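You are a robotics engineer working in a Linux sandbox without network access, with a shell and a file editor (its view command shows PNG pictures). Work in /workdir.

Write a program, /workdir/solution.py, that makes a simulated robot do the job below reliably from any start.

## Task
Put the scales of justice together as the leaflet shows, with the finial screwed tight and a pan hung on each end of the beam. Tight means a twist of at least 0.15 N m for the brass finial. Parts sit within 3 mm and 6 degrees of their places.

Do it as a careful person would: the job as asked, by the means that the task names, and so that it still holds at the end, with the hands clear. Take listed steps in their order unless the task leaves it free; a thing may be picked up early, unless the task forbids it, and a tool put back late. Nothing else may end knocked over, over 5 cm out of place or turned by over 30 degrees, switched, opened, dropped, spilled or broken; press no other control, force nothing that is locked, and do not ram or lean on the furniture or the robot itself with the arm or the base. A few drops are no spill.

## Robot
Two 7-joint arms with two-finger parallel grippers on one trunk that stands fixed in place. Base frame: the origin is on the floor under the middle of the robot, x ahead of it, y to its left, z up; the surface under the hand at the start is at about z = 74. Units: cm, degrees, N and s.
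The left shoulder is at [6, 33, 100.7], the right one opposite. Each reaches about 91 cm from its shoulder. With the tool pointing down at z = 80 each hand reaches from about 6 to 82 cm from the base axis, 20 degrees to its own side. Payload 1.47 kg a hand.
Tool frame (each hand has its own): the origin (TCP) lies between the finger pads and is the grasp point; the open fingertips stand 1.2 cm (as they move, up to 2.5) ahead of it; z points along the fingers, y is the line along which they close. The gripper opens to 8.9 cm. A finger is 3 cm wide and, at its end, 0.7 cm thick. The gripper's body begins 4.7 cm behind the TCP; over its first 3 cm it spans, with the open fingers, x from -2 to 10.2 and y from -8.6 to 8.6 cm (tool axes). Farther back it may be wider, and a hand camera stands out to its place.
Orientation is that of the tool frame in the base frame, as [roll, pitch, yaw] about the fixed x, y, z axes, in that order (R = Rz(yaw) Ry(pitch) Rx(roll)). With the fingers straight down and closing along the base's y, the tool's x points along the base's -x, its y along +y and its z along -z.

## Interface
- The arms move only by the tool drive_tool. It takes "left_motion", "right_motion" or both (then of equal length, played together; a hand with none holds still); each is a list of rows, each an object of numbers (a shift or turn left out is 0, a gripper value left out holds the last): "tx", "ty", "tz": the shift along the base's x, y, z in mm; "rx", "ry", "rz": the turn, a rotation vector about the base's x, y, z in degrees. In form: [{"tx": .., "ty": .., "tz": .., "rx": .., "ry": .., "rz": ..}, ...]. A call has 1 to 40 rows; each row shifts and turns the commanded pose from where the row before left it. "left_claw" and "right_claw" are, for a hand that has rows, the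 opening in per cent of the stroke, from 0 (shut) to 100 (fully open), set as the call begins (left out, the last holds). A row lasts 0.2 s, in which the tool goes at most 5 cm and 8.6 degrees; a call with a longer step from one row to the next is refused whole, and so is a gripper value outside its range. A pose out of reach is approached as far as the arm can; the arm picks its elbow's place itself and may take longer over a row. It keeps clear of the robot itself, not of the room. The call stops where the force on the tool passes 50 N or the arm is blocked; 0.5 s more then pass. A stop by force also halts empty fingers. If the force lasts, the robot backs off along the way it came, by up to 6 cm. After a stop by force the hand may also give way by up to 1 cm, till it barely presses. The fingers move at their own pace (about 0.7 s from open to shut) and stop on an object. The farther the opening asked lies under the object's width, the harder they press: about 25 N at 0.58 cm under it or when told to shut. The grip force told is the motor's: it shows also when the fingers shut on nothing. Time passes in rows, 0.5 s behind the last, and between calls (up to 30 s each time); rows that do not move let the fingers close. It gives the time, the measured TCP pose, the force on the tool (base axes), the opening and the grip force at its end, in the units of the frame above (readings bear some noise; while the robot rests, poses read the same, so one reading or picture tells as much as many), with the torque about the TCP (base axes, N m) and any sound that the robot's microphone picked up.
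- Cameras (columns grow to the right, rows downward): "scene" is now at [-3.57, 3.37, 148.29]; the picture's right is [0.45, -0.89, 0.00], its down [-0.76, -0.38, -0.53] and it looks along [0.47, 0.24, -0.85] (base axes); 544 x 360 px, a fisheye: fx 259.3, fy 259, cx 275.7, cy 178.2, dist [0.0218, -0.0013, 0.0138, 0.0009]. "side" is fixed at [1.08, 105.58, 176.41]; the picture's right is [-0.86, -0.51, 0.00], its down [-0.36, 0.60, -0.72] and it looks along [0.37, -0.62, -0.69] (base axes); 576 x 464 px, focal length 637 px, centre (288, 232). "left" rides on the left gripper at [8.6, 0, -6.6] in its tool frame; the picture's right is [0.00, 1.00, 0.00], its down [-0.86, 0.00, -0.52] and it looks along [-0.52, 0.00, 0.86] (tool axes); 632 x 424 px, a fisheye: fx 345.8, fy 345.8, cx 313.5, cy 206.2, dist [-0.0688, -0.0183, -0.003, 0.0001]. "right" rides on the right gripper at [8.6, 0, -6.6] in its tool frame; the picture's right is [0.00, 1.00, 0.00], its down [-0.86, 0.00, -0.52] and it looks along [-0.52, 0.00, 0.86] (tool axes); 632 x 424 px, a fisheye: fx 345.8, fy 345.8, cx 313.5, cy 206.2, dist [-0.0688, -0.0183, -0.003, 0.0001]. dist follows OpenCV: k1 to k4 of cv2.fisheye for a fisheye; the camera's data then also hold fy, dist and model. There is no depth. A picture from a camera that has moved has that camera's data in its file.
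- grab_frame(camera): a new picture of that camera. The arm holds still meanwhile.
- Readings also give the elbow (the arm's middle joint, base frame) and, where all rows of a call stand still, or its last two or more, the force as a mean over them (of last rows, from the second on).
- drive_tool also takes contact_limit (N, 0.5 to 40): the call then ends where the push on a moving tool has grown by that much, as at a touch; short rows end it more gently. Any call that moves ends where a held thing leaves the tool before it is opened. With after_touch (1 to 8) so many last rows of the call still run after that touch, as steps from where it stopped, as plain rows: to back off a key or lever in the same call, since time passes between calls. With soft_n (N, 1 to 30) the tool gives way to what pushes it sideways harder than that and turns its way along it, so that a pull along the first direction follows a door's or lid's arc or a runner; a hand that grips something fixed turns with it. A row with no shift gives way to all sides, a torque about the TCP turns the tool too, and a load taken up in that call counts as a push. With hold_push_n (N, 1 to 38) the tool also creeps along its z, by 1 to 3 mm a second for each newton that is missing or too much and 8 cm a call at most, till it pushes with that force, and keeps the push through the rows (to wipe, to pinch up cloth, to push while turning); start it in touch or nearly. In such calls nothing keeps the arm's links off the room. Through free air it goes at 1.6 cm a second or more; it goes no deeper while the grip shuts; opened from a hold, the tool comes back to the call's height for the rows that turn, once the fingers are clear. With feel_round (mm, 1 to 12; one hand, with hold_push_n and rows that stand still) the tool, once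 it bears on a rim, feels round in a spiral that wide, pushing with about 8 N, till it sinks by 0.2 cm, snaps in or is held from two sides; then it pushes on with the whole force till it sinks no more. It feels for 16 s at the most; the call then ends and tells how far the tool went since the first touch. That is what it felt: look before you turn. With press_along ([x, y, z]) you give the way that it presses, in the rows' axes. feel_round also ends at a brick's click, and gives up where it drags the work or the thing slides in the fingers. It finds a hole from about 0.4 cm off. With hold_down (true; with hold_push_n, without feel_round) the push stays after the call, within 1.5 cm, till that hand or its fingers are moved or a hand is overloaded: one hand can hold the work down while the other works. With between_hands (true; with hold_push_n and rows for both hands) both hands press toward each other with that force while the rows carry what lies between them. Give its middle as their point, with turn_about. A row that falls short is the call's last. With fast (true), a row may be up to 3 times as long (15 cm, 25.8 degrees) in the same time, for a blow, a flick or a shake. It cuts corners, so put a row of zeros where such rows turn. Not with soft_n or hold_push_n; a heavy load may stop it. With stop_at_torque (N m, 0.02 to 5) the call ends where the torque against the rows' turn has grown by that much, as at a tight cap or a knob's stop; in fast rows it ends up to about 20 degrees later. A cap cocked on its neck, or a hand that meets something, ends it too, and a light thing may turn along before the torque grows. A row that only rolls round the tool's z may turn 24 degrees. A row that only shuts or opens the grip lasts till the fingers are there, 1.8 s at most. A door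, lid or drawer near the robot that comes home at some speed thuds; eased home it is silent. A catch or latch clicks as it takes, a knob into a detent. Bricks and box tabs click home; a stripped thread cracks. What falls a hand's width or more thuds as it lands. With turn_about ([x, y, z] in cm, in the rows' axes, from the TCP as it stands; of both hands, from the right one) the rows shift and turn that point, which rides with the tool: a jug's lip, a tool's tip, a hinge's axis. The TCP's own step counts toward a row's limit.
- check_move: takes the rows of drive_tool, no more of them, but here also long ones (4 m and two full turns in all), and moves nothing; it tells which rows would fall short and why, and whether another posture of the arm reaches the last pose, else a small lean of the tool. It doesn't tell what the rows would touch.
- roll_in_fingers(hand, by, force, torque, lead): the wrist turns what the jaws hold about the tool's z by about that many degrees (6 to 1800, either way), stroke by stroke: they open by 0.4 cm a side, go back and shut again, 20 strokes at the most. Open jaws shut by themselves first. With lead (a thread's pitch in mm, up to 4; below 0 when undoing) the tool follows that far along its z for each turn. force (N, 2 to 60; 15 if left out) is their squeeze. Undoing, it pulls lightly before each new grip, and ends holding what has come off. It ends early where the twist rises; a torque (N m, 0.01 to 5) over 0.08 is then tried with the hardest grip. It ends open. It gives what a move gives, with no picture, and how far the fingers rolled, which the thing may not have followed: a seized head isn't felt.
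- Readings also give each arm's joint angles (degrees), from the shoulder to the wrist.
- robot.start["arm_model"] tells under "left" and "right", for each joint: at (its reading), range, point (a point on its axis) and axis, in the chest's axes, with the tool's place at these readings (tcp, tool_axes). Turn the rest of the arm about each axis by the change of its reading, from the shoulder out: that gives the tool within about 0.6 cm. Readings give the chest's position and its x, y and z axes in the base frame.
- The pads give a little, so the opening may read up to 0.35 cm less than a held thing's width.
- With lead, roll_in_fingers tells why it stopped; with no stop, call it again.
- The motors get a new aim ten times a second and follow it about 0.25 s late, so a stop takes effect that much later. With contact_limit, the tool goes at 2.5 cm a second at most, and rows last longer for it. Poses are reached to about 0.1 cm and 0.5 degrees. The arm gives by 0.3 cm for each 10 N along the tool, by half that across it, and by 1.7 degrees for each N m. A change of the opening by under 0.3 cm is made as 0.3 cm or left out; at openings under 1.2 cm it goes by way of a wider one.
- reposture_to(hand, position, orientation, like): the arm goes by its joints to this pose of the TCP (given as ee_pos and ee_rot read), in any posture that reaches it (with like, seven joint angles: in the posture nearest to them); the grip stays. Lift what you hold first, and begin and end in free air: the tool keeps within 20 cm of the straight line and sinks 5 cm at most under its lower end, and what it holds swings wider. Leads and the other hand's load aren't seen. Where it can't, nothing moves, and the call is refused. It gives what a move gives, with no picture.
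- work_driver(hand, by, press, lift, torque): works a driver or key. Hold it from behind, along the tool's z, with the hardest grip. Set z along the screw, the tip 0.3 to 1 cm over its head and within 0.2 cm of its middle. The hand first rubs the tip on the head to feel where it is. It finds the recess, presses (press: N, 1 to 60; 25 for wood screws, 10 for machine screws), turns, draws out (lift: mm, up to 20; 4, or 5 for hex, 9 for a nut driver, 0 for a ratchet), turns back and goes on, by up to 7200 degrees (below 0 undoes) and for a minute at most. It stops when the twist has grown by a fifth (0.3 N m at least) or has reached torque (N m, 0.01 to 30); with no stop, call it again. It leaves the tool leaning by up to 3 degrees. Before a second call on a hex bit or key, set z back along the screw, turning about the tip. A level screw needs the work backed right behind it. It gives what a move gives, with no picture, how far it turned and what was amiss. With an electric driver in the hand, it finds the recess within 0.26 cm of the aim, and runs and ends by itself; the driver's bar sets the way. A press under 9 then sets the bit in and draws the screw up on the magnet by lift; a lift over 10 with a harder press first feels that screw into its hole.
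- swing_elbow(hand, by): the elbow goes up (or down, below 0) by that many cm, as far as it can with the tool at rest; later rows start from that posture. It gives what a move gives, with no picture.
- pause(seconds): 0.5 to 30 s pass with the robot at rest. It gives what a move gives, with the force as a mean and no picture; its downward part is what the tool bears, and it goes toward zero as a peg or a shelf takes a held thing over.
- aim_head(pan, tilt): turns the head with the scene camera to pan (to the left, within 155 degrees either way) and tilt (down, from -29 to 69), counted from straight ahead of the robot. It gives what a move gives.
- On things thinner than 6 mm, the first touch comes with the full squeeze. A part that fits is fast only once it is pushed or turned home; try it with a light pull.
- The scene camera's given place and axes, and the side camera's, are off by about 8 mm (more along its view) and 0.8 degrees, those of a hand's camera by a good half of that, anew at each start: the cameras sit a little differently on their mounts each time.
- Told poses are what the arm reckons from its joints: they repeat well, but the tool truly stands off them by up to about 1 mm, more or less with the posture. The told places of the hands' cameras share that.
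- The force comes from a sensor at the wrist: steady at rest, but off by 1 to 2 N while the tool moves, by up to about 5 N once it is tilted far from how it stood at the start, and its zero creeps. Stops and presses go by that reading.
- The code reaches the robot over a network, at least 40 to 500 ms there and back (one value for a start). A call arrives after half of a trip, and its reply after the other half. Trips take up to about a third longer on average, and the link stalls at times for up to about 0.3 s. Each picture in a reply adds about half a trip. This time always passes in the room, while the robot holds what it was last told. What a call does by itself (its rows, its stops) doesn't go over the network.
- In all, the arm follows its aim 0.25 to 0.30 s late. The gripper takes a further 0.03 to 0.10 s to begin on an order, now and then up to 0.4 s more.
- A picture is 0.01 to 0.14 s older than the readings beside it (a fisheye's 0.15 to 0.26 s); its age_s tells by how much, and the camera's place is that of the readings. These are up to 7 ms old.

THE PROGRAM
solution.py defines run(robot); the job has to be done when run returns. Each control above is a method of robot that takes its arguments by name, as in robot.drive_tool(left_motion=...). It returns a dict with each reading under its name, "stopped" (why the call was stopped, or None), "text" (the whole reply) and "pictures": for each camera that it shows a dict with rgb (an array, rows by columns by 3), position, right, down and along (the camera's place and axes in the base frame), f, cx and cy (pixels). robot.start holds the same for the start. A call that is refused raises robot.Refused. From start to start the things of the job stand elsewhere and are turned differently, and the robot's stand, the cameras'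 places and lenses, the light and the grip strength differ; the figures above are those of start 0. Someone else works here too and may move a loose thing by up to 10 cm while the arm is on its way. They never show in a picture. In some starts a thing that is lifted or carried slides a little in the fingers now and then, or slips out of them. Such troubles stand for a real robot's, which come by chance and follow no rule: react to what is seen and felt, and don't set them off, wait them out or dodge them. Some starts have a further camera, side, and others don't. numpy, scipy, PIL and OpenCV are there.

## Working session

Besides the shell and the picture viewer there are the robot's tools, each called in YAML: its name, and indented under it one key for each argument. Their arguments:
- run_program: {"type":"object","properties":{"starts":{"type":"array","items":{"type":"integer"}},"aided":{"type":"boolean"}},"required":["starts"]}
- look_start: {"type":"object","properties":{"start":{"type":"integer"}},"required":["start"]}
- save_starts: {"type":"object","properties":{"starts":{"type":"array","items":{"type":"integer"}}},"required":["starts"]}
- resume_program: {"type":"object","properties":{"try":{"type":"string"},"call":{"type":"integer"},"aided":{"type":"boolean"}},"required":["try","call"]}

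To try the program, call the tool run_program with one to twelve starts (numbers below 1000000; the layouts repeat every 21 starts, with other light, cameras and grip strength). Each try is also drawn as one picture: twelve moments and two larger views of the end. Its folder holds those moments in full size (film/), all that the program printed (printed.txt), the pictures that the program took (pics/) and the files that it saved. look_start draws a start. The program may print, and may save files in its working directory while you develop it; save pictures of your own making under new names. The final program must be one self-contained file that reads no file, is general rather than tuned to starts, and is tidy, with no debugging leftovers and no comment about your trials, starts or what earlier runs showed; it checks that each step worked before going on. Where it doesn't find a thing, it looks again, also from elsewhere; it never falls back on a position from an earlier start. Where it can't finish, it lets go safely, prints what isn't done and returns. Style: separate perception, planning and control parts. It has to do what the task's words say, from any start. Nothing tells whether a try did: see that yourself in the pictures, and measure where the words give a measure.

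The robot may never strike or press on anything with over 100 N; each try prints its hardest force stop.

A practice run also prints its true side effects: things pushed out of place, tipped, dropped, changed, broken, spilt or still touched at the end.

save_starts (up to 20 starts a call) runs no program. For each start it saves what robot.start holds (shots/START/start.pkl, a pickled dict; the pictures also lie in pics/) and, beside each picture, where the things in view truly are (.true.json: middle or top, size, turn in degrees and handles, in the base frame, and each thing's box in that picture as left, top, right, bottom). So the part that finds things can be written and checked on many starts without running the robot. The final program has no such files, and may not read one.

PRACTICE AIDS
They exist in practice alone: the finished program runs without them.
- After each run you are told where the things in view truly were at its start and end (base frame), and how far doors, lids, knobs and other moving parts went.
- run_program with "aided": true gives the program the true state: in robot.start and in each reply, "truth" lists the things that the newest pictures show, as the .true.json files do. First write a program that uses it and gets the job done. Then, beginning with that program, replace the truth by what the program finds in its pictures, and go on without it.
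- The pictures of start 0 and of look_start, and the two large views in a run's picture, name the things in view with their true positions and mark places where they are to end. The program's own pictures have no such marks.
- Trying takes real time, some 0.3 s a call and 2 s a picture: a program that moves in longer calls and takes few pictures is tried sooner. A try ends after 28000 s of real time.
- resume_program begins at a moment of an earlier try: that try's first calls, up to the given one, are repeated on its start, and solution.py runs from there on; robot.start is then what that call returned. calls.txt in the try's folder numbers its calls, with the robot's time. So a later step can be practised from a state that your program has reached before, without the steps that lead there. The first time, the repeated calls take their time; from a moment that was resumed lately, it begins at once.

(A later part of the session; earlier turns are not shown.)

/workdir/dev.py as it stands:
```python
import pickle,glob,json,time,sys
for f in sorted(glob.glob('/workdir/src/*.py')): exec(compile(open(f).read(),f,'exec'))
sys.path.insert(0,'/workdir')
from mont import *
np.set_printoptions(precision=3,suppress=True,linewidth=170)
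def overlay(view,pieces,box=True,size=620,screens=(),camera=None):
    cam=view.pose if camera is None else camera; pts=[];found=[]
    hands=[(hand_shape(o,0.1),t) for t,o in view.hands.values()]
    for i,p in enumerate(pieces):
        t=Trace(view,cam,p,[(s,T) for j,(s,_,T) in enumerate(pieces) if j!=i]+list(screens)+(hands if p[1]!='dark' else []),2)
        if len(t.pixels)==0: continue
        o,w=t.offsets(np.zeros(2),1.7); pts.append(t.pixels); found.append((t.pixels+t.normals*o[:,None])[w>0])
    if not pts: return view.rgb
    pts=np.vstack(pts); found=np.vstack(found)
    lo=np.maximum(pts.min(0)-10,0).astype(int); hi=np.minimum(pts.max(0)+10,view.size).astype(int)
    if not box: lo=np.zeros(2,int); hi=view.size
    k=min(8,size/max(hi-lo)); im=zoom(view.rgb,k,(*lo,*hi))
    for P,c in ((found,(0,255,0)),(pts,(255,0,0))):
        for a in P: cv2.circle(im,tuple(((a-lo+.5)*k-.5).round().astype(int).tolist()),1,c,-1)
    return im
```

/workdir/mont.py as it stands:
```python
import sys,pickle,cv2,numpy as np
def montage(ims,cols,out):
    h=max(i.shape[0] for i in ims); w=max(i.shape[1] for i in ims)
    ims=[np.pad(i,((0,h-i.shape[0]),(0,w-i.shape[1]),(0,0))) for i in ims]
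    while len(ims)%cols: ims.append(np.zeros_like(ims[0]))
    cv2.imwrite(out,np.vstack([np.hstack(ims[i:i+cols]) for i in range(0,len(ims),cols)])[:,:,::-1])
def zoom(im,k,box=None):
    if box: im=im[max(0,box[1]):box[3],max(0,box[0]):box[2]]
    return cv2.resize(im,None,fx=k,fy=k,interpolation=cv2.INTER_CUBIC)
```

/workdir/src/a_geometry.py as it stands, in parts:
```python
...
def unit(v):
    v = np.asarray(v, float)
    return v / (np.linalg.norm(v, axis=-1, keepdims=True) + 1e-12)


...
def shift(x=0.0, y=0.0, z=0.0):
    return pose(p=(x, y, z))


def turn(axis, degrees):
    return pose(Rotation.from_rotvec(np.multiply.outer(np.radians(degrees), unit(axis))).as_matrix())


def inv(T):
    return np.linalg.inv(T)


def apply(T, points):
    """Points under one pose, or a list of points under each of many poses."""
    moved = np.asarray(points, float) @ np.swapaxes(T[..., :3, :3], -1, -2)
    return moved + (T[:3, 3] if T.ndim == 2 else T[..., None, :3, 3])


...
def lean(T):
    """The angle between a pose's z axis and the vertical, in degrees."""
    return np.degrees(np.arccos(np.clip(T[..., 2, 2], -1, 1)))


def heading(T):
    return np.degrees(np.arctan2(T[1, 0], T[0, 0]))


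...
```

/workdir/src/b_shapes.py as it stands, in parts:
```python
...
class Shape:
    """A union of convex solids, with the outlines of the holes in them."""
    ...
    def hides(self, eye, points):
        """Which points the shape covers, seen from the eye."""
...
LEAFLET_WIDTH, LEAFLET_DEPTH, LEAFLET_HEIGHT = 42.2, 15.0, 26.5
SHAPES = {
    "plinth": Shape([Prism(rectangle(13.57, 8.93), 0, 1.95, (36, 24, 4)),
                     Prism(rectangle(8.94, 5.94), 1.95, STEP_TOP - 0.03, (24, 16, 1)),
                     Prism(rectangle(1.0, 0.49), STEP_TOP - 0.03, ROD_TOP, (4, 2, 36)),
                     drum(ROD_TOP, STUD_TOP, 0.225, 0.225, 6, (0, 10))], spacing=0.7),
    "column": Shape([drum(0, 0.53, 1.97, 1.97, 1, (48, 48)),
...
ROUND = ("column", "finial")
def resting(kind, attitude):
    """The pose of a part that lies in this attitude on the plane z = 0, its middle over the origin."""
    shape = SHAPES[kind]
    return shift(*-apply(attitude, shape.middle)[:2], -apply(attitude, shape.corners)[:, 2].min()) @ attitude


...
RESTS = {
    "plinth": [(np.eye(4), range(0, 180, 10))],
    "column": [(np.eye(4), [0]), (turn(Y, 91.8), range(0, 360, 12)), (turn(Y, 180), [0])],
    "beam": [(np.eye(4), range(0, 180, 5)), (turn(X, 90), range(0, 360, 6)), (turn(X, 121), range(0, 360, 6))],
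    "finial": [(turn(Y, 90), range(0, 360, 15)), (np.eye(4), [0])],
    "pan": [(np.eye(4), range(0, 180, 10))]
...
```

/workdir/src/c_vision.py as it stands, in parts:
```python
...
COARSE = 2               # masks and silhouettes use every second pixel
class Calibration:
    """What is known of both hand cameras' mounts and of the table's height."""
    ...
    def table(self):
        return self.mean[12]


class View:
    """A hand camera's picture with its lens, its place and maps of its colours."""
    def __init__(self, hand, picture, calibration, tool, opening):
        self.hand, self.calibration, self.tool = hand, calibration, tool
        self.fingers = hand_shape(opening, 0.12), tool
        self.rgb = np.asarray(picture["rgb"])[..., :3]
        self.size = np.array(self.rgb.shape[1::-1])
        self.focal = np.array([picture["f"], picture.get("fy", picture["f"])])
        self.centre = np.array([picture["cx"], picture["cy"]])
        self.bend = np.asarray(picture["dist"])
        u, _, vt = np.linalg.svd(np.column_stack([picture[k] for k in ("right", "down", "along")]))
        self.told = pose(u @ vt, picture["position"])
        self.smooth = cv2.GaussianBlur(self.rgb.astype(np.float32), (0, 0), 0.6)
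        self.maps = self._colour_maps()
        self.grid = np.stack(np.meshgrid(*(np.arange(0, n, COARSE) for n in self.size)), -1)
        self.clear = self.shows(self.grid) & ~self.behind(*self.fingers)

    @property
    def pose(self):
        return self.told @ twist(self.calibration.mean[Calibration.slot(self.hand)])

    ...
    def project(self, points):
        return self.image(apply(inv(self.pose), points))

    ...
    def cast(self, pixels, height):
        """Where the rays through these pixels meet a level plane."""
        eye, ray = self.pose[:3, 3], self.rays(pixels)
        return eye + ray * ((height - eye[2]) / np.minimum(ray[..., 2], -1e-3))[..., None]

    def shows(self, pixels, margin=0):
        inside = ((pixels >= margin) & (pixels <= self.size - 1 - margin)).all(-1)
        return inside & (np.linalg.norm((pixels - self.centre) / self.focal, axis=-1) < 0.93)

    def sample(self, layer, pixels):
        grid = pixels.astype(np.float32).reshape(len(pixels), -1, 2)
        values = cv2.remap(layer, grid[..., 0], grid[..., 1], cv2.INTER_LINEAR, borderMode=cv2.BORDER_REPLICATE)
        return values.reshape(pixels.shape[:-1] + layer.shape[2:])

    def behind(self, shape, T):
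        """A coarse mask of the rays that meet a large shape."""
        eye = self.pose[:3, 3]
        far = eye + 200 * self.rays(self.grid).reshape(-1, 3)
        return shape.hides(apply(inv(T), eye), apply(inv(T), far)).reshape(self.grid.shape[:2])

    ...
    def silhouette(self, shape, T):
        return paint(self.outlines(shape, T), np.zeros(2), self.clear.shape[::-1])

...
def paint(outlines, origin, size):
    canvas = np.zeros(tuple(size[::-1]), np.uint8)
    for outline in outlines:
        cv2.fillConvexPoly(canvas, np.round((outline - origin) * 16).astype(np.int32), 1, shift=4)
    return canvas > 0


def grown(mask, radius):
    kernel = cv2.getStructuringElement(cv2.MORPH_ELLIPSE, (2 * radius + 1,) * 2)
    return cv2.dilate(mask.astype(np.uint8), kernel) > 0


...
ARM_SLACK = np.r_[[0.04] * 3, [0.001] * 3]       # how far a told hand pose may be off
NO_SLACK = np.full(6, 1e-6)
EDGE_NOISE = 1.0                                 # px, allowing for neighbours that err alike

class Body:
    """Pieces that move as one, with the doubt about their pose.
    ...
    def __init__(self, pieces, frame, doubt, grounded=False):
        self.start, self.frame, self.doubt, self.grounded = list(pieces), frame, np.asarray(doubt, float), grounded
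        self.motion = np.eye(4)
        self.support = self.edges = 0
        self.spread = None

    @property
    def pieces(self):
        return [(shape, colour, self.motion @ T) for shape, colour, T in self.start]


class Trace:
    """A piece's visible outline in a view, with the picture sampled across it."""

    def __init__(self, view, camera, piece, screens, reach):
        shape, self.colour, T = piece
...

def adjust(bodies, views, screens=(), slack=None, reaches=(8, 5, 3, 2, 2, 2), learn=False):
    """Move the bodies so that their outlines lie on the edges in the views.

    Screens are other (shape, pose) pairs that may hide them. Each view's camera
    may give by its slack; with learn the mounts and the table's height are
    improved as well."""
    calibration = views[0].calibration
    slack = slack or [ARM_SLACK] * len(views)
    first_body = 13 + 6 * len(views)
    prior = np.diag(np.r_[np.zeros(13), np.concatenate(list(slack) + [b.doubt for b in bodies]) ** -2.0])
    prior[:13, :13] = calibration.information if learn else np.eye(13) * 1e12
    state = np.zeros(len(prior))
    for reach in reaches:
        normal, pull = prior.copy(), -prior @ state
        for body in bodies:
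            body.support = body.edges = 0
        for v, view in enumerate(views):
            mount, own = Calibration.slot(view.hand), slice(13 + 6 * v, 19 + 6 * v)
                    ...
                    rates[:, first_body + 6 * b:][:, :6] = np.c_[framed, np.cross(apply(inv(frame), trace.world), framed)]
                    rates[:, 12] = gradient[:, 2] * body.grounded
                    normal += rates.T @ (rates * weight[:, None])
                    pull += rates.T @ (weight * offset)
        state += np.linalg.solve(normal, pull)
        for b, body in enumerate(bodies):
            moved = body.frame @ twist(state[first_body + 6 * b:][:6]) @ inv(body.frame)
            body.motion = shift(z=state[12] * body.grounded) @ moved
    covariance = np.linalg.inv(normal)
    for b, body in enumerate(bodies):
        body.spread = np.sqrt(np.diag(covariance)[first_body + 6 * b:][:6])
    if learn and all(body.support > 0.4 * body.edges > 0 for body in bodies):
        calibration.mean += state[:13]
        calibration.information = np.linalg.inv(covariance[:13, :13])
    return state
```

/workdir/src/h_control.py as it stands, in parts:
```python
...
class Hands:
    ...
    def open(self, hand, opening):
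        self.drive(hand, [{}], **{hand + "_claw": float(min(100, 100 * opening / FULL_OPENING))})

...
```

View /workdir/v/a.png

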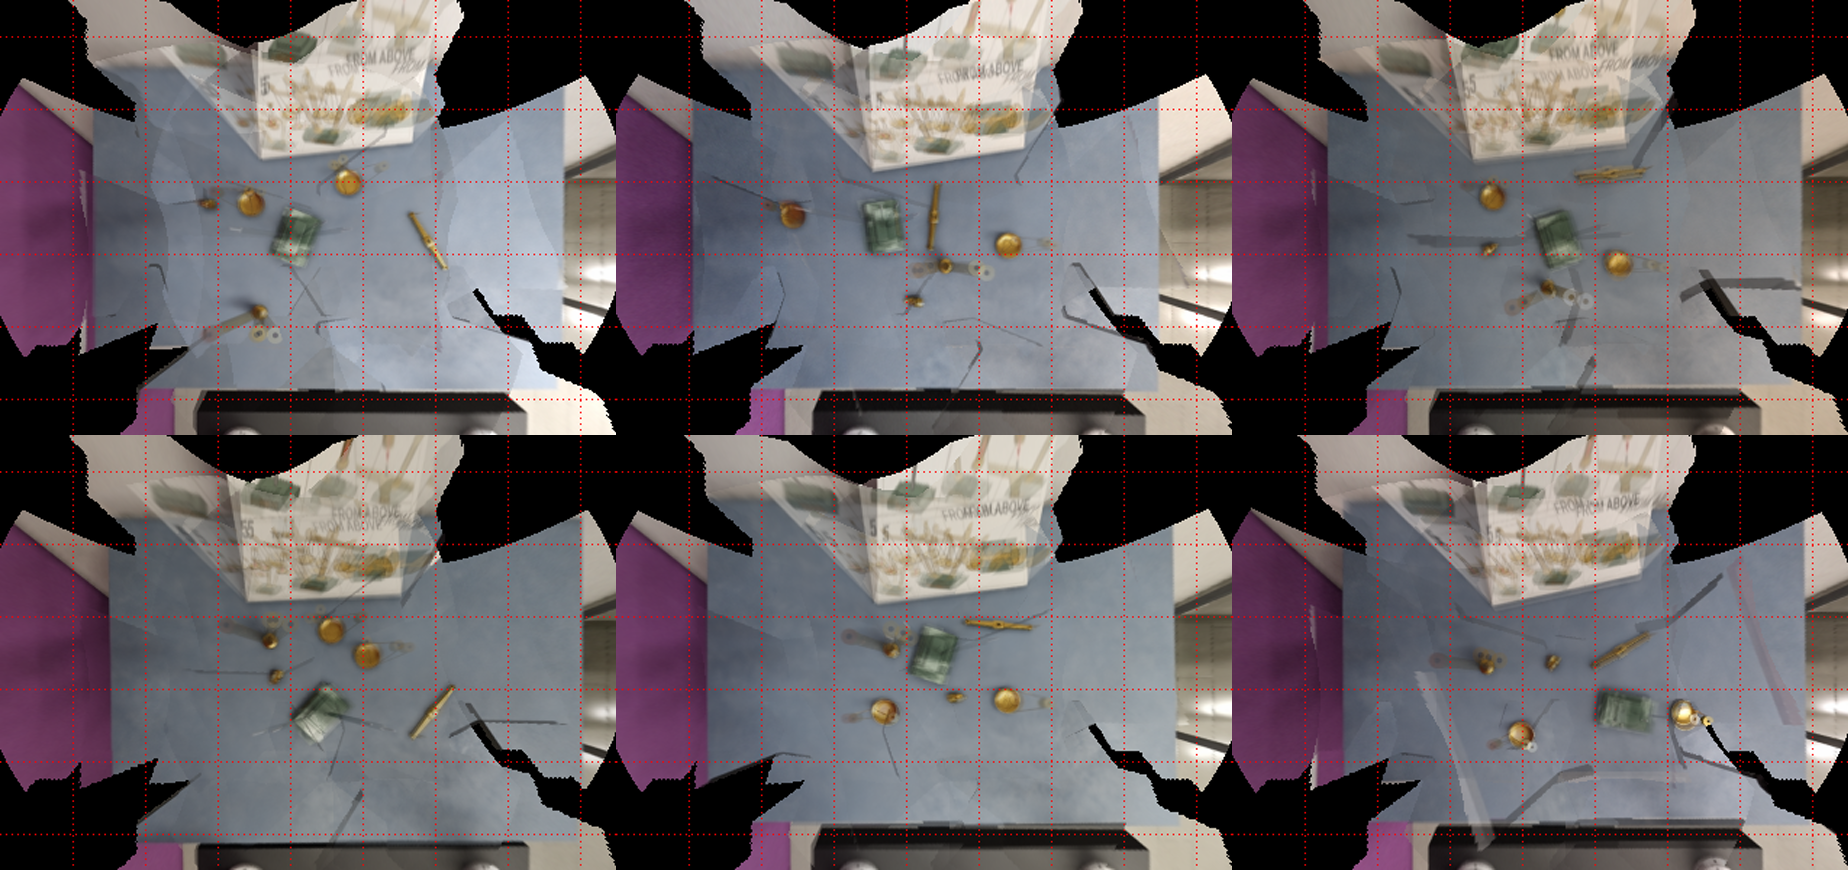

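```bash
cd /workdir && python3 - <<'E'
s=open('src/c_vision.py').read()
s=s.replace('''        self.clear = self.shows(self.grid) & ~self.behind(*self.fingers)
''','')
s=s.replace('self.clear.shape[::-1])','self.grid.shape[1::-1])')
s=s.replace("    if learn and all(body.support > 0.4 * body.edges > 0 for body in bodies):","    if learn:")
s=s.replace('''        self.support = self.edges = 0
        self.spread = None
''','''        self.support = self.edges = 0
''')
s=s.replace('''    covariance = np.linalg.inv(normal)
    for b, body in enumerate(bodies):
        body.spread = np.sqrt(np.diag(covariance)[first_body + 6 * b:][:6])
''','')
s=s.replace("np.linalg.inv(covariance[:13, :13])\n    return state\n","np.linalg.inv(np.linalg.inv(normal)[:13, :13])\n\n\n")
s=s.replace("screens=(), slack=None, reaches","screens=(), reaches")
s=s.replace("    slack = slack or [ARM_SLACK] * len(views)\n","")
s=s.replace("np.concatenate(list(slack) + [b.doubt for b in bodies])","np.concatenate([ARM_SLACK] * len(views) + [b.doubt for b in bodies])")
s=s.replace("NO_SLACK = np.full(6, 1e-6)\n","")
s=s.replace('''Each view's camera
    may give by its slack; with learn the mounts and the table's height are
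    improved as well."""''','''With learn, the
    cameras' mounts and the table's height are improved as well."""''')
s=s.replace('''for shape, colour, T in self.start]
''','''for shape, colour, T in self.start]

    @property
    def fit(self):
        """The share of the visible outline that lies on edges."""
        return self.support / (self.edges + 10)
''')
open('src/c_vision.py','w').write(s)
E
cat > src/d_scene.py <<'E'
# ---------------------------------------------------------------------------
# Perception: finding the parts by their silhouettes
# ---------------------------------------------------------------------------

PARTS = ("plinth", "column", "beam", "finial", "pan", "pan")
FIXED = 1e-6             # the doubt about something that cannot change

Find = namedtuple("Find", "score fill kind pose")


def colour_of(kind):
    return "marble" if kind == "plinth" else "brass"


class Thing:
    """A part or the leaflet. The plinth carries what is mounted on it, as (kind, offset)."""

    def __init__(self, kind, T):
        self.kind, self.pose, self.mounted = kind, T, []

    @property
    def pieces(self):
        return [(SHAPES[kind], colour_of(kind), self.pose @ offset)
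                for kind, offset in [(self.kind, np.eye(4))] + self.mounted]

    @property
    def middle(self):
        return apply(self.pose, SHAPES[self.kind].middle)

    @property
    def cloud(self):
        return np.vstack([apply(T, shape.cloud) for shape, _, T in self.pieces])

    def on_table(self):
        """A body that may slide and turn on the table."""
        spin = FIXED if self.kind in ROUND and abs(self.pose[2, 2]) > 0.9 else 0.2
        return Body(self.pieces, shift(*self.middle), (1, 1, FIXED, FIXED, FIXED, spin), grounded=True)


def screens_of(things):
    return [(shape, T) for thing in things for shape, _, T in thing.pieces]


class Clues:
    """What a view says for and against a part, pixel by pixel, leaving out what is known."""

    def __init__(self, view, leaflet, known=()):
        self.view = view
        self.clear = view.shows(view.grid) & ~view.behind(*view.fingers)
        if leaflet:
            self.clear &= ~grown(view.behind(SHAPES["leaflet"], leaflet.pose), 4)
        self.explain(known)

    def explain(self, known):
        claimed = np.zeros_like(self.clear)
        for shape, T in screens_of(known):
            claimed |= self.view.silhouette(shape, T)
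        self.free = self.clear & ~grown(claimed, 2)
        maps = {name: layer[::COARSE, ::COARSE] for name, layer in self.view.maps.items()}
        self.table = maps["table"] * self.clear
        self.evidence = {colour: (1.2 * maps[colour] - 0.2) * self.free - 0.8 * self.table
                         for colour in ("brass", "marble")}

    def weigh(self, kind, T):
        """The evidence for a part at this pose, the number of pixels that could give some, and of all its pixels."""
        outlines = self.view.outlines(SHAPES[kind], T)
        corner, stencil = cutout(outlines)
        return [float((window(layer, corner, stencil.shape[::-1]) * stencil).sum())
                for layer in (self.evidence[colour_of(kind)], self.free)] + [float(stencil.sum())]

    def spots(self, colour, height):
        """Where blobs of a colour lie on the table, if their middles are at this height."""
        count, labels, stats, centres = cv2.connectedComponentsWithStats((self.evidence[colour] > 0.4).astype(np.uint8))
        spots = []
        for label in 1 + np.flatnonzero(stats[1:, cv2.CC_STAT_AREA] >= 20):
            ring = grown(labels == label, 5) & self.free & (labels == 0)
            spot = self.view.cast(centres[label] * COARSE, height)
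            if self.table[ring].sum() > 0.4 * ring.sum() and np.linalg.norm(spot - self.view.pose[:3, 3]) < 75:
                spots.append((stats[label, cv2.CC_STAT_AREA], spot))
        return spots


def cutout(outlines):
    """The corner and the mask of the smallest window round some outlines."""
    points = np.vstack(outlines)
    corner = np.floor(points.min(0)).astype(int)
    return corner, paint(outlines, corner, np.ceil(points.max(0)).astype(int) - corner + 1)


def window(layer, corner, size):
    """A part of a map, with zeros beyond its border."""
    move = np.float32([[1, 0, -corner[0]], [0, 1, -corner[1]]])
    return cv2.warpAffine(layer.astype(np.float32, copy=False), move, tuple(map(int, size)), flags=cv2.INTER_NEAREST)


def slide_match(kind, T, clues, reach, slack):
    """The shift over the table that fits a part best. Views may disagree by slack."""
    shape, step = SHAPES[kind], reach / 12
    span = np.arange(-12, 13) * step
    slides = np.stack(np.meshgrid(span, span, 0), -1)[:, :, 0]
    middle = apply(T, shape.middle)
    total = np.zeros(slides.shape[:2], np.float32)
    for clue in clues:
        moves = np.round((clue.view.project(middle + slides) - clue.view.project(middle)) / COARSE).astype(int)
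        least, most = moves.min((0, 1)), moves.max((0, 1))
        corner, stencil = cutout(clue.view.outlines(shape, T))
        patch = window(clue.evidence[colour_of(kind)], corner + least, most - least + stencil.shape[::-1])
        response = cv2.matchTemplate(patch, stencil.astype(np.float32), cv2.TM_CCORR)
        scores = response[moves[..., 1] - least[1], moves[..., 0] - least[0]]
        total += 0.1 * scores + 0.9 * cv2.dilate(scores, np.ones((1 + 2 * round(slack / step),) * 2))
    return total.max(), shift(*slides[np.unravel_index(total.argmax(), total.shape)]) @ T


def match(kind, poses, clues, slack):
    """The best fit of a part near one of these poses, which share a place on the table."""
    middle = apply(poses[0], SHAPES[kind].middle)
    clues = [clue for clue in clues if clue.view.shows(clue.view.project(middle))]
    if not clues:
        return Find(0, 0, kind, poses[0])
    fits = sorted((slide_match(kind, T, clues, 4.5, slack) for T in poses), key=lambda fit: -fit[0])
    score, T = max((slide_match(kind, T, clues, 1.8, slack) for _, T in fits[:4]), key=lambda fit: fit[0])
    _, free, whole = np.transpose([clue.weigh(kind, T) for clue in clues])
    return Find(score, score / (free.sum() + 1) if (free > 0.5 * whole).any() else 0, kind, T)


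def stay_heading(T, views, screens):
    """An upright pan's pose turned so that its two thin stays lie on lines in the views."""
    turned = T @ turn(Z, np.arange(0, 180, 2))
    stays = np.vstack([np.linspace(cone.a, cone.b, 24)[2:-2] for cone in SHAPES["pan"].solids[2:]])
    points, bare = apply(turned, stays), Shape(SHAPES["pan"].solids[:2])
    along = np.diff(points.reshape(len(turned), 2, -1, 3), axis=2)[:, :, :1].repeat(len(stays) // 2, 2).reshape(points.shape)
    merit = 0
    for view in views:
        eye = view.pose[:3, 3]
        across = unit(np.cross(along, points - eye)) * (0.13 + 0.005 * np.linalg.norm(points - eye, axis=-1, keepdims=True))
        left, middle, right = (view.sample(view.smooth, view.project(points + side * across)) for side in (-1, 0, 1))
        contrast = np.sqrt(np.maximum(((middle - left) * (middle - right)).sum(-1), 0))
        seen = view.shows(view.project(points))
        for shape, place in [(bare, T), view.fingers] + screens:
            seen &= ~shape.hides(apply(inv(place), eye), apply(inv(place), points.reshape(-1, 3))).reshape(seen.shape)
        merit = merit + (np.sqrt(contrast) * seen).sum(1)
    return turned[np.argmax(merit + np.roll(merit, 1) / 2 + np.roll(merit, -1) / 2)]


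def find_leaflet(views, table):
    """The leaflet, by its lower edge: paper behind it, table before it and at its ends."""
    step = 0.5
    spots = np.stack(np.meshgrid(np.arange(60, 104, step), np.arange(-50, 75, step), table, indexing="ij"), -1)[:, :, 0]
    paper, count = 0, 1
    for view in views:
        pixels = view.project(spots)
        layers = [view.sample(view.maps[name], pixels) * view.shows(pixels) for name in ("paper", "table")]
        paper, count = paper + layers[0] - layers[1], count + layers[0] + layers[1]
    span = np.arange(-26, 26.1, step)
    offsets = np.stack(np.meshgrid(span, span, 0, indexing="ij"), -1)[:, :, 0]
    best = (0.55, None)
    for yaw in np.arange(-30, 31, 1.5):
        depth, aside, _ = np.moveaxis(apply(turn(Z, -yaw), offsets), -1, 0)
        beyond = np.abs(aside) - LEAFLET_WIDTH / 2
        strip = np.abs(depth) < 1.5
        kernel = strip * np.where(beyond < 0, np.sign(depth), -3.0 * (beyond < 3) * (depth > 0))
        scores = cv2.filter2D((paper / count).astype(np.float32), -1, kernel / np.abs(kernel).sum(), borderType=cv2.BORDER_CONSTANT)
        if scores.max() > best[0]:
            spot = spots[np.unravel_index(scores.argmax(), scores.shape)]
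            best = (scores.max(), Thing("leaflet", shift(*spot) @ turn(Z, yaw)))
    return best[1]


# ---------------------------------------------------------------------------
# Perception: the scene as far as it is known
# ---------------------------------------------------------------------------

class Scene:
    def __init__(self):
        self.calibration = Calibration()
        self.calibrated = False
        self.leaflet = None
        self.parts = []          # what stands or lies on the table
        self.held = None         # the part in the working hand
        self.mounted = []        # outlives the plinth's being out of sight
        self.fallen = set()      # kinds that may rest in any way

    @property
    def plinth(self):
        return next((part for part in self.parts if part.kind == "plinth"), None)

    @property
    def missing(self):
        kinds = list(PARTS)
        for kind in [part.kind for part in self.parts + [self.held] if part] + [kind for kind, _ in self.mounted]:
            kinds.remove(kind)
        return kinds

    def others(self, *things):
        return [part for part in self.parts + [self.held] if part and part not in things]

    def detect(self, views):
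        """Find what is missing among the blobs that nothing known accounts for."""
        clues = [Clues(view, self.leaflet) for view in views]
        slack = 0.2 if self.calibrated else 0.8
        found = []
        for colour in ("marble", "brass"):
            for clue in clues:
                clue.explain(self.others())
            kinds = [kind for kind in RESTS if colour_of(kind) == colour]
            if not set(kinds) & set(self.missing):
                continue
            spots = [spot for clue in clues for spot in clue.spots(colour, self.calibration.table + 1.5)]
            tried, finds = [], []
            for _, spot in sorted(spots, key=lambda pair: -pair[0])[:30]:
                if all(np.linalg.norm(spot - other) > 2.5 for other in tried):
                    tried.append(spot)
                    finds.append(max(self._readings(kinds, spot, clues, slack), key=lambda find: find.score))
            taken = [part.cloud for part in self.parts]
            for find in sorted(finds, key=lambda find: -find.score):
                thing = Thing(find.kind, find.pose)
                if find.fill > 0.4 and all(cKDTree(cloud).query(thing.cloud)[0].min() > 0.3 for cloud in taken):
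                    taken.append(thing.cloud)
                    if find.kind in self.missing:
                        thing.mounted = self.mounted if find.kind == "plinth" else []
                        self.parts.append(thing)
                        found.append(thing)
        return found

    def _readings(self, kinds, spot, clues, slack):
        """The best fit at a spot of each kind in each of its likely rests."""
        for kind in kinds:
            for attitude, yaws in RESTS[kind][:None if kind in self.fallen else 1]:
                place = shift(*spot[:2], self.calibration.table) @ turn(Z, np.array(yaws)) @ resting(kind, attitude)
                yield match(kind, place, clues, slack)

    def refine(self, things, views, learn=False):
        """Fit things on the table to the edges in the views; those that do not fit are lost."""
        for reaches in ((10, 6, 3), (3, 2, 2)):
            bodies = [thing.on_table() for thing in things]
            adjust(bodies, views, screens_of(self.others(*things)), reaches, learn and reaches[0] > 3)
            for thing, body in zip(things, bodies):
                thing.pose = body.motion @ thing.pose
                if thing.kind == "pan" and lean(thing.pose) < 10 and reaches[0] > 3:
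                    thing.pose = stay_heading(thing.pose, views, screens_of(self.others(thing)))
        for thing, body in zip(things, bodies):
            thing.fit = body.fit

    def survey(self, views):
        self.leaflet = self.leaflet or find_leaflet(views, self.calibration.table)
        for _ in range(2):
            found = self.detect(views)
            if found:
                self.refine(found, views, learn=not self.calibrated)
                self.calibrated = True


E
cat > t.py <<'E'
from dev import *
NAMES={'marble plinth':'plinth','reeded column':'column','balance beam':'beam','hanging pan':'pan','brass finial':'finial'}
def report(sc,truth):
    for t in truth:
        k=NAMES[t['name']]; c=[p for p in sc.parts if p.kind==k]
        if not c: print('  MISSING',k); continue
        p=min(c,key=lambda p:np.linalg.norm(p.middle-t['centre']))
        yaw=heading(p.pose) if k!='finial' else np.degrees(np.arctan2(p.pose[1,2],p.pose[0,2]))
        print('  ',k,(p.middle-t['centre']).round(2),round((yaw-t['yaw']+45)%90-45,1) if k!='column' else '',round((yaw-t['yaw'])%360),round(p.fit,2))
for s in range(32,38):
    L=pickle.load(open(f'runs/016_start{s}/log.pkl','rb'))
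    sc=Scene(); V=[View(p['cam'],p,sc.calibration,*p['hands'][p['cam']]) for p in L]
    t=time.time(); sc.survey(V); print(s,time.time()-t,sc.leaflet.pose[:2,3],heading(sc.leaflet.pose),sc.calibration.mean)
    report(sc,{json.dumps(t):t for p in L for t in p['truth']}.values())
E
python3 t.py
```

```text
32 4.526533842086792 [88.5  7. ] 5.999999999993999 [-0.217  0.493 -0.288 -0.002  0.002 -0.004  0.201  0.199 -0.092 -0.004 -0.005 -0.006 73.924]
   plinth [ 0.05  0.01 -0.08] 0.4 0 0.81
   column [-0.05  0.05 -0.08]  257 0.9
   beam [ 0.03 -0.1  -0.04] 0.4 180 0.84
   pan [ 0.05  0.06 -0.08] 0.2 0 0.91
   pan [ 0.1  -0.01 -0.08] -0.4 180 0.94
   finial [ 0.1   0.11 -0.05] -0.2 360 0.84
33 4.323336124420166 [86.   8.5] 8.999999999991 [-0.167 -0.109 -0.671 -0.002 -0.     0.001  0.021  0.633 -0.094  0.005  0.004 -0.006 73.942]
   plinth [ 0.06  0.07 -0.06] -0.1 360 0.83
   column [ 0.02 -0.06 -0.06]  103 0.88
   beam [ 0.05  0.04 -0.02] 0.6 181 0.8
   pan [ 0.07  0.16 -0.06] 1.0 181 0.9
   pan [ 0.01 -0.07 -0.06] 0.2 0 0.92
   finial [-0.02  0.01 -0.03] 1.1 1 0.84Traceback (most recent call last):
  File "/workdir/t.py", line 14, in <module>
    report(sc,{json.dumps(t):t for p in L for t in p['truth']}.values())
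    ~~~~~~^^^^^^^^^^^^^^^^^^^^^^^^^^^^^^^^^^^^^^^^^^^^^^^^^^^^^^^^^^^^^^
  File "/workdir/t.py", line 5, in report
    k=NAMES[t['name']]; c=[p for p in sc.parts if p.kind==k]
      ~~~~~^^^^^^^^^^^
KeyError: 'leaflet'
```

```bash
cd /workdir && cat >> dev.py <<'E'
NAMES={'marble plinth':'plinth','reeded column':'column','balance beam':'beam','hanging pan':'pan','brass finial':'finial'}
def report(sc,truth):
    for t in truth:
        if t['name'] not in NAMES: print('  ',t); continue
        k=NAMES[t['name']]; c=[p for p in sc.parts if p.kind==k]
        if not c: print('  MISSING',k); continue
        p=min(c,key=lambda p:np.linalg.norm(p.middle-t['centre']))
        yaw=heading(p.pose) if k!='finial' else np.degrees(np.arctan2(p.pose[1,2],p.pose[0,2]))
        print('  ',k,(p.middle-t['centre']).round(2),round((yaw-t['yaw']+90)%180-90,1) if k!='column' else '',round(getattr(p,'fit',0),2),end=';')
    print()
E
cat > t.py <<'E'
from dev import *
for s in range(34,38):
    L=pickle.load(open(f'runs/016_start{s}/log.pkl','rb'))
    sc=Scene(); V=[View(p['cam'],p,sc.calibration,*p['hands'][p['cam']]) for p in L]
    t=time.time(); sc.survey(V); print(s,time.time()-t,sc.leaflet.pose[:2,3],heading(sc.leaflet.pose),sc.calibration.mean)
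    report(sc,{json.dumps(t):t for p in L for t in p['truth']}.values())
ims=[overlay(v,[p for t in sc.parts for p in t.pieces],box=False,size=632) for v in V]
montage(ims,3,'v/a.png')
E
sed -i 's/hands=\[(hand_shape(o,0.1),t) for t,o in view.hands.values()\]/hands=[view.fingers]/' dev.py; python3 t.py
```

```text
Traceback (most recent call last):
  File "/workdir/t.py", line 5, in <module>
    t=time.time(); sc.survey(V); print(s,time.time()-t,sc.leaflet.pose[:2,3],heading(sc.leaflet.pose),sc.calibration.mean)
                                                       ^^^^^^^^^^^^^^^
AttributeError: 'NoneType' object has no attribute 'pose'
```

View /workdir/v/a.png

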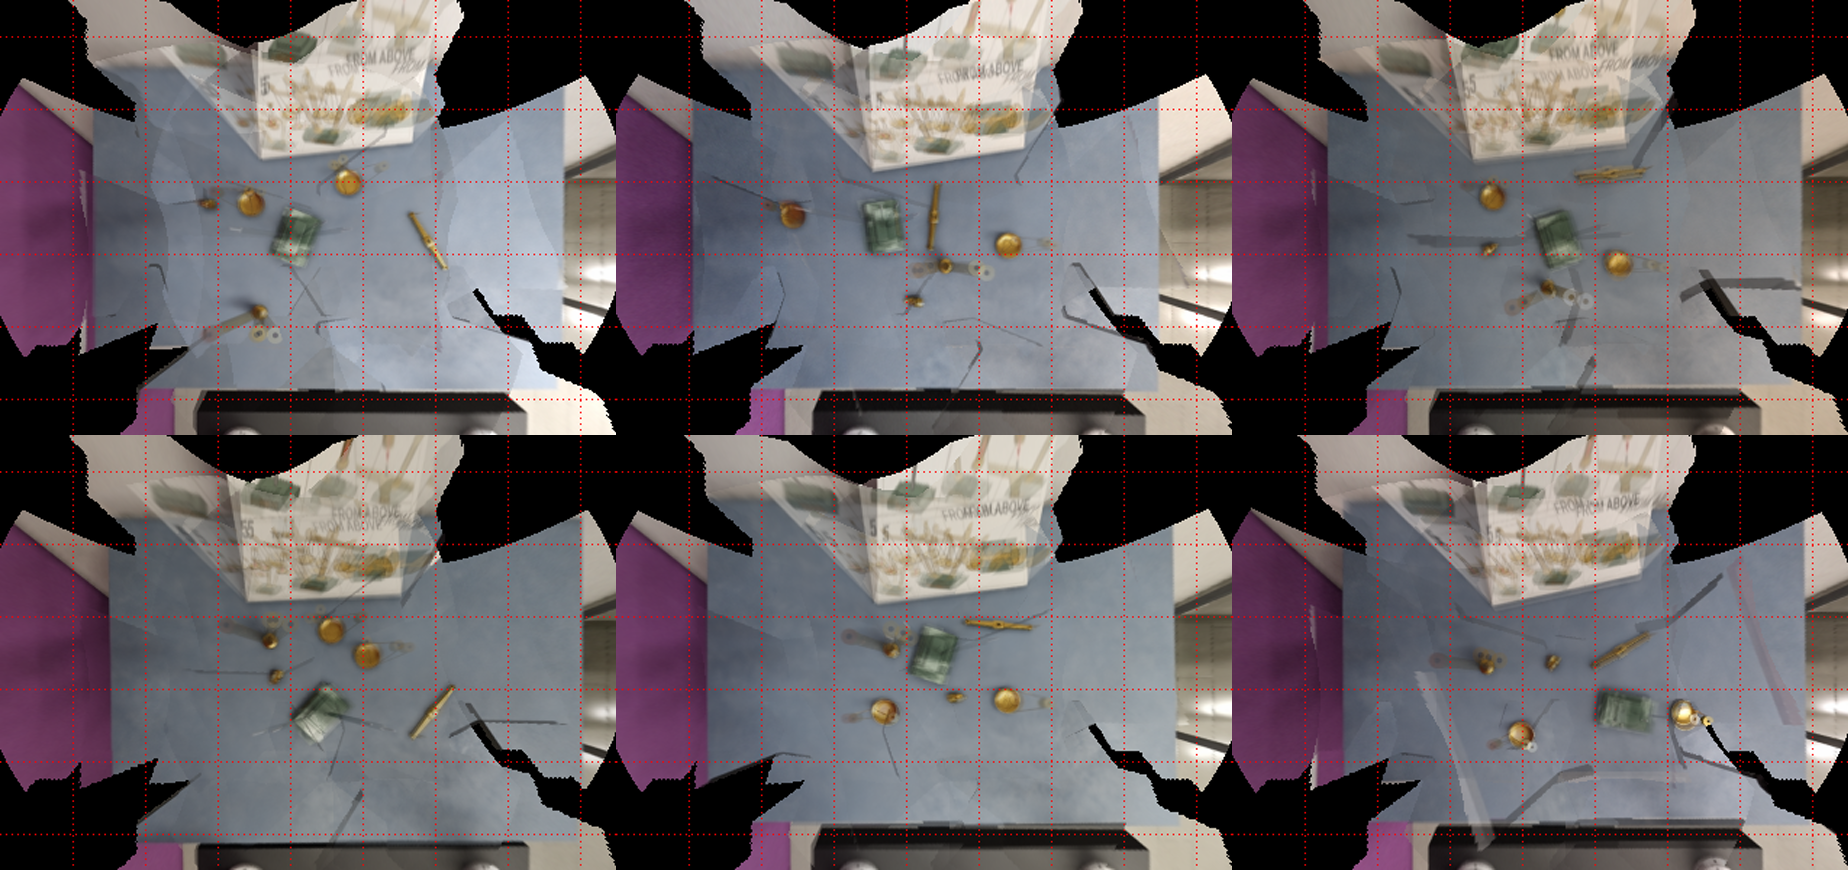

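```bash
cd /workdir && sed -i 's/best = (0.55, None)/best = (0.3, None)/' src/d_scene.py && cat > t.py <<'E'
from dev import *
src=open('src/d_scene.py').read()
exec(src.replace("    return best[1]","    print('leaflet score',best[0]); return best[1]"))
for s in range(32,38):
    L=pickle.load(open(f'runs/016_start{s}/log.pkl','rb'))
    sc=Scene(); V=[View(p['cam'],p,sc.calibration,*p['hands'][p['cam']]) for p in L]
    t=time.time(); sc.survey(V); print(s,time.time()-t,sc.leaflet.pose[:2,3],heading(sc.leaflet.pose),sc.calibration.mean)
    report(sc,{json.dumps(t):t for p in L for t in p['truth']}.values())
ims=[]
for v in V:
    im=overlay(v,[p for t in sc.parts for p in t.pieces],box=False,size=632)
    m=cv2.resize(v.behind(SHAPES['leaflet'],sc.leaflet.pose).astype(np.uint8),im.shape[1::-1])>0; im[m]=im[m]*.6+np.array([100,0,0]); ims.append(im)
montage(ims,3,'v/a.png')
E
python3 t.py
```

```text
leaflet score 0.66800565
32 4.314513921737671 [88.5  7. ] 5.999999999993999 [-0.217  0.493 -0.288 -0.002  0.002 -0.004  0.201  0.199 -0.092 -0.004 -0.005 -0.006 73.924]
   plinth [ 0.05  0.01 -0.08] 0.4 0.81;   column [-0.05  0.05 -0.08]  0.9;   beam [ 0.03 -0.1  -0.04] 0.4 0.84;   pan [ 0.05  0.06 -0.08] 0.2 0.91;   pan [ 0.1  -0.01 -0.08] -0.4 0.94;   finial [ 0.1   0.11 -0.05] -0.2 0.84;
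leaflet score 0.6650804
33 4.044864892959595 [86.   8.5] 8.999999999991 [-0.167 -0.109 -0.671 -0.002 -0.     0.001  0.021  0.633 -0.094  0.005  0.004 -0.006 73.942]
   plinth [ 0.06  0.07 -0.06] -0.1 0.83;   column [ 0.02 -0.06 -0.06]  0.88;   beam [ 0.05  0.04 -0.02] 0.6 0.8;   pan [ 0.07  0.16 -0.06] 1.0 0.9;   pan [ 0.01 -0.07 -0.06] 0.2 0.92;   finial [-0.02  0.01 -0.03] 1.1 0.84;   {'name': 'leaflet', 'centre': [95.4, 10.0, 87.3], 'size': [42.0, 19.3, 26.5], 'yaw': -81.0, 'tilt': 0, 'foot_top_z': [74.0, 100.5]}

leaflet score 0.47061223
34 4.362430095672607 [88. 12.] 7.4999999999924984 [-0.19   0.102 -0.495 -0.007 -0.005  0.004 -0.603  0.018 -0.325 -0.003 -0.012  0.001 74.001]
   plinth [ 0.02 -0.18  0.  ] -0.4 0.83;   column [-0.08 -0.08  0.  ]  0.89;   beam [ 0.1  -0.31  0.04] 0.1 0.78;   pan [ 0.07 -0.06  0.  ] 0.2 0.91;   pan [-0.06 -0.22  0.  ] -0.2 0.88;   finial [ 0.01 -0.15  0.03] -0.9 0.78;
leaflet score 0.6488784
35 4.278924226760864 [85.  10.5] 2.9999999999969997 [-0.158  0.109  0.028 -0.005  0.001  0.006 -0.397  0.212 -0.162  0.002 -0.001 -0.004 73.968]
   plinth [ 0.   -0.07 -0.03] -0.2 0.81;   column [ 0.08  0.06 -0.03]  0.86;   beam [ 0.   -0.18  0.01] 0.1 0.83;   pan [ 0.08  0.02 -0.03] -0.4 0.92;   pan [ 0.1  -0.05 -0.03] 0.2 0.93;   finial [ 0.05 -0.   -0.01] 1.5 0.67;   {'name': 'leaflet', 'centre': [94.2, 11.3, 87.3], 'size': [42.0, 19.3, 26.5], 'yaw': -87.0, 'tilt': 0, 'foot_top_z': [74.0, 100.5]}

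leaflet score 0.6945629
36 4.340921401977539 [86.   7.5] 7.4999999999924984 [ 0.136 -0.216 -0.505  0.004  0.007  0.008 -0.082  0.285 -0.548  0.004  0.005  0.006 73.923]
   plinth [-0.05  0.02 -0.08] -0.7 0.79;   column [ 0.04  0.   -0.08]  0.86;   beam [-0.06 -0.06 -0.04] -0.5 0.86;   pan [-0.09  0.12 -0.08] -0.6 0.9;   pan [-0.17 -0.11 -0.08] -0.5 0.9;   finial [-0.12 -0.   -0.05] 0.3 0.83;   {'name': 'leaflet', 'centre': [96.0, 8.6, 87.3], 'size': [42.0, 19.3, 26.5], 'yaw': -83.0, 'tilt': 0, 'foot_top_z': [74.0, 100.5]}

leaflet score 0.5975143
37 3.7619121074676514 [87.  8.] 11.999999999987999 [-0.005  0.255 -0.526  0.004  0.006  0.001  0.691  0.255 -0.952 -0.003  0.002  0.006 73.845]
   plinth [-0.05 -0.11 -0.16] -0.3 0.83;   column [ 0.03  0.02 -0.16]  0.9;   beam [-0.01 -0.1  -0.12] -0.5 0.78;   pan [-0.04  0.   -0.16] -0.1 0.84;   pan [-0.05 -0.26 -0.16] -0.3 0.83;   finial [-0.05 -0.01 -0.13] 1.3 0.72;
```

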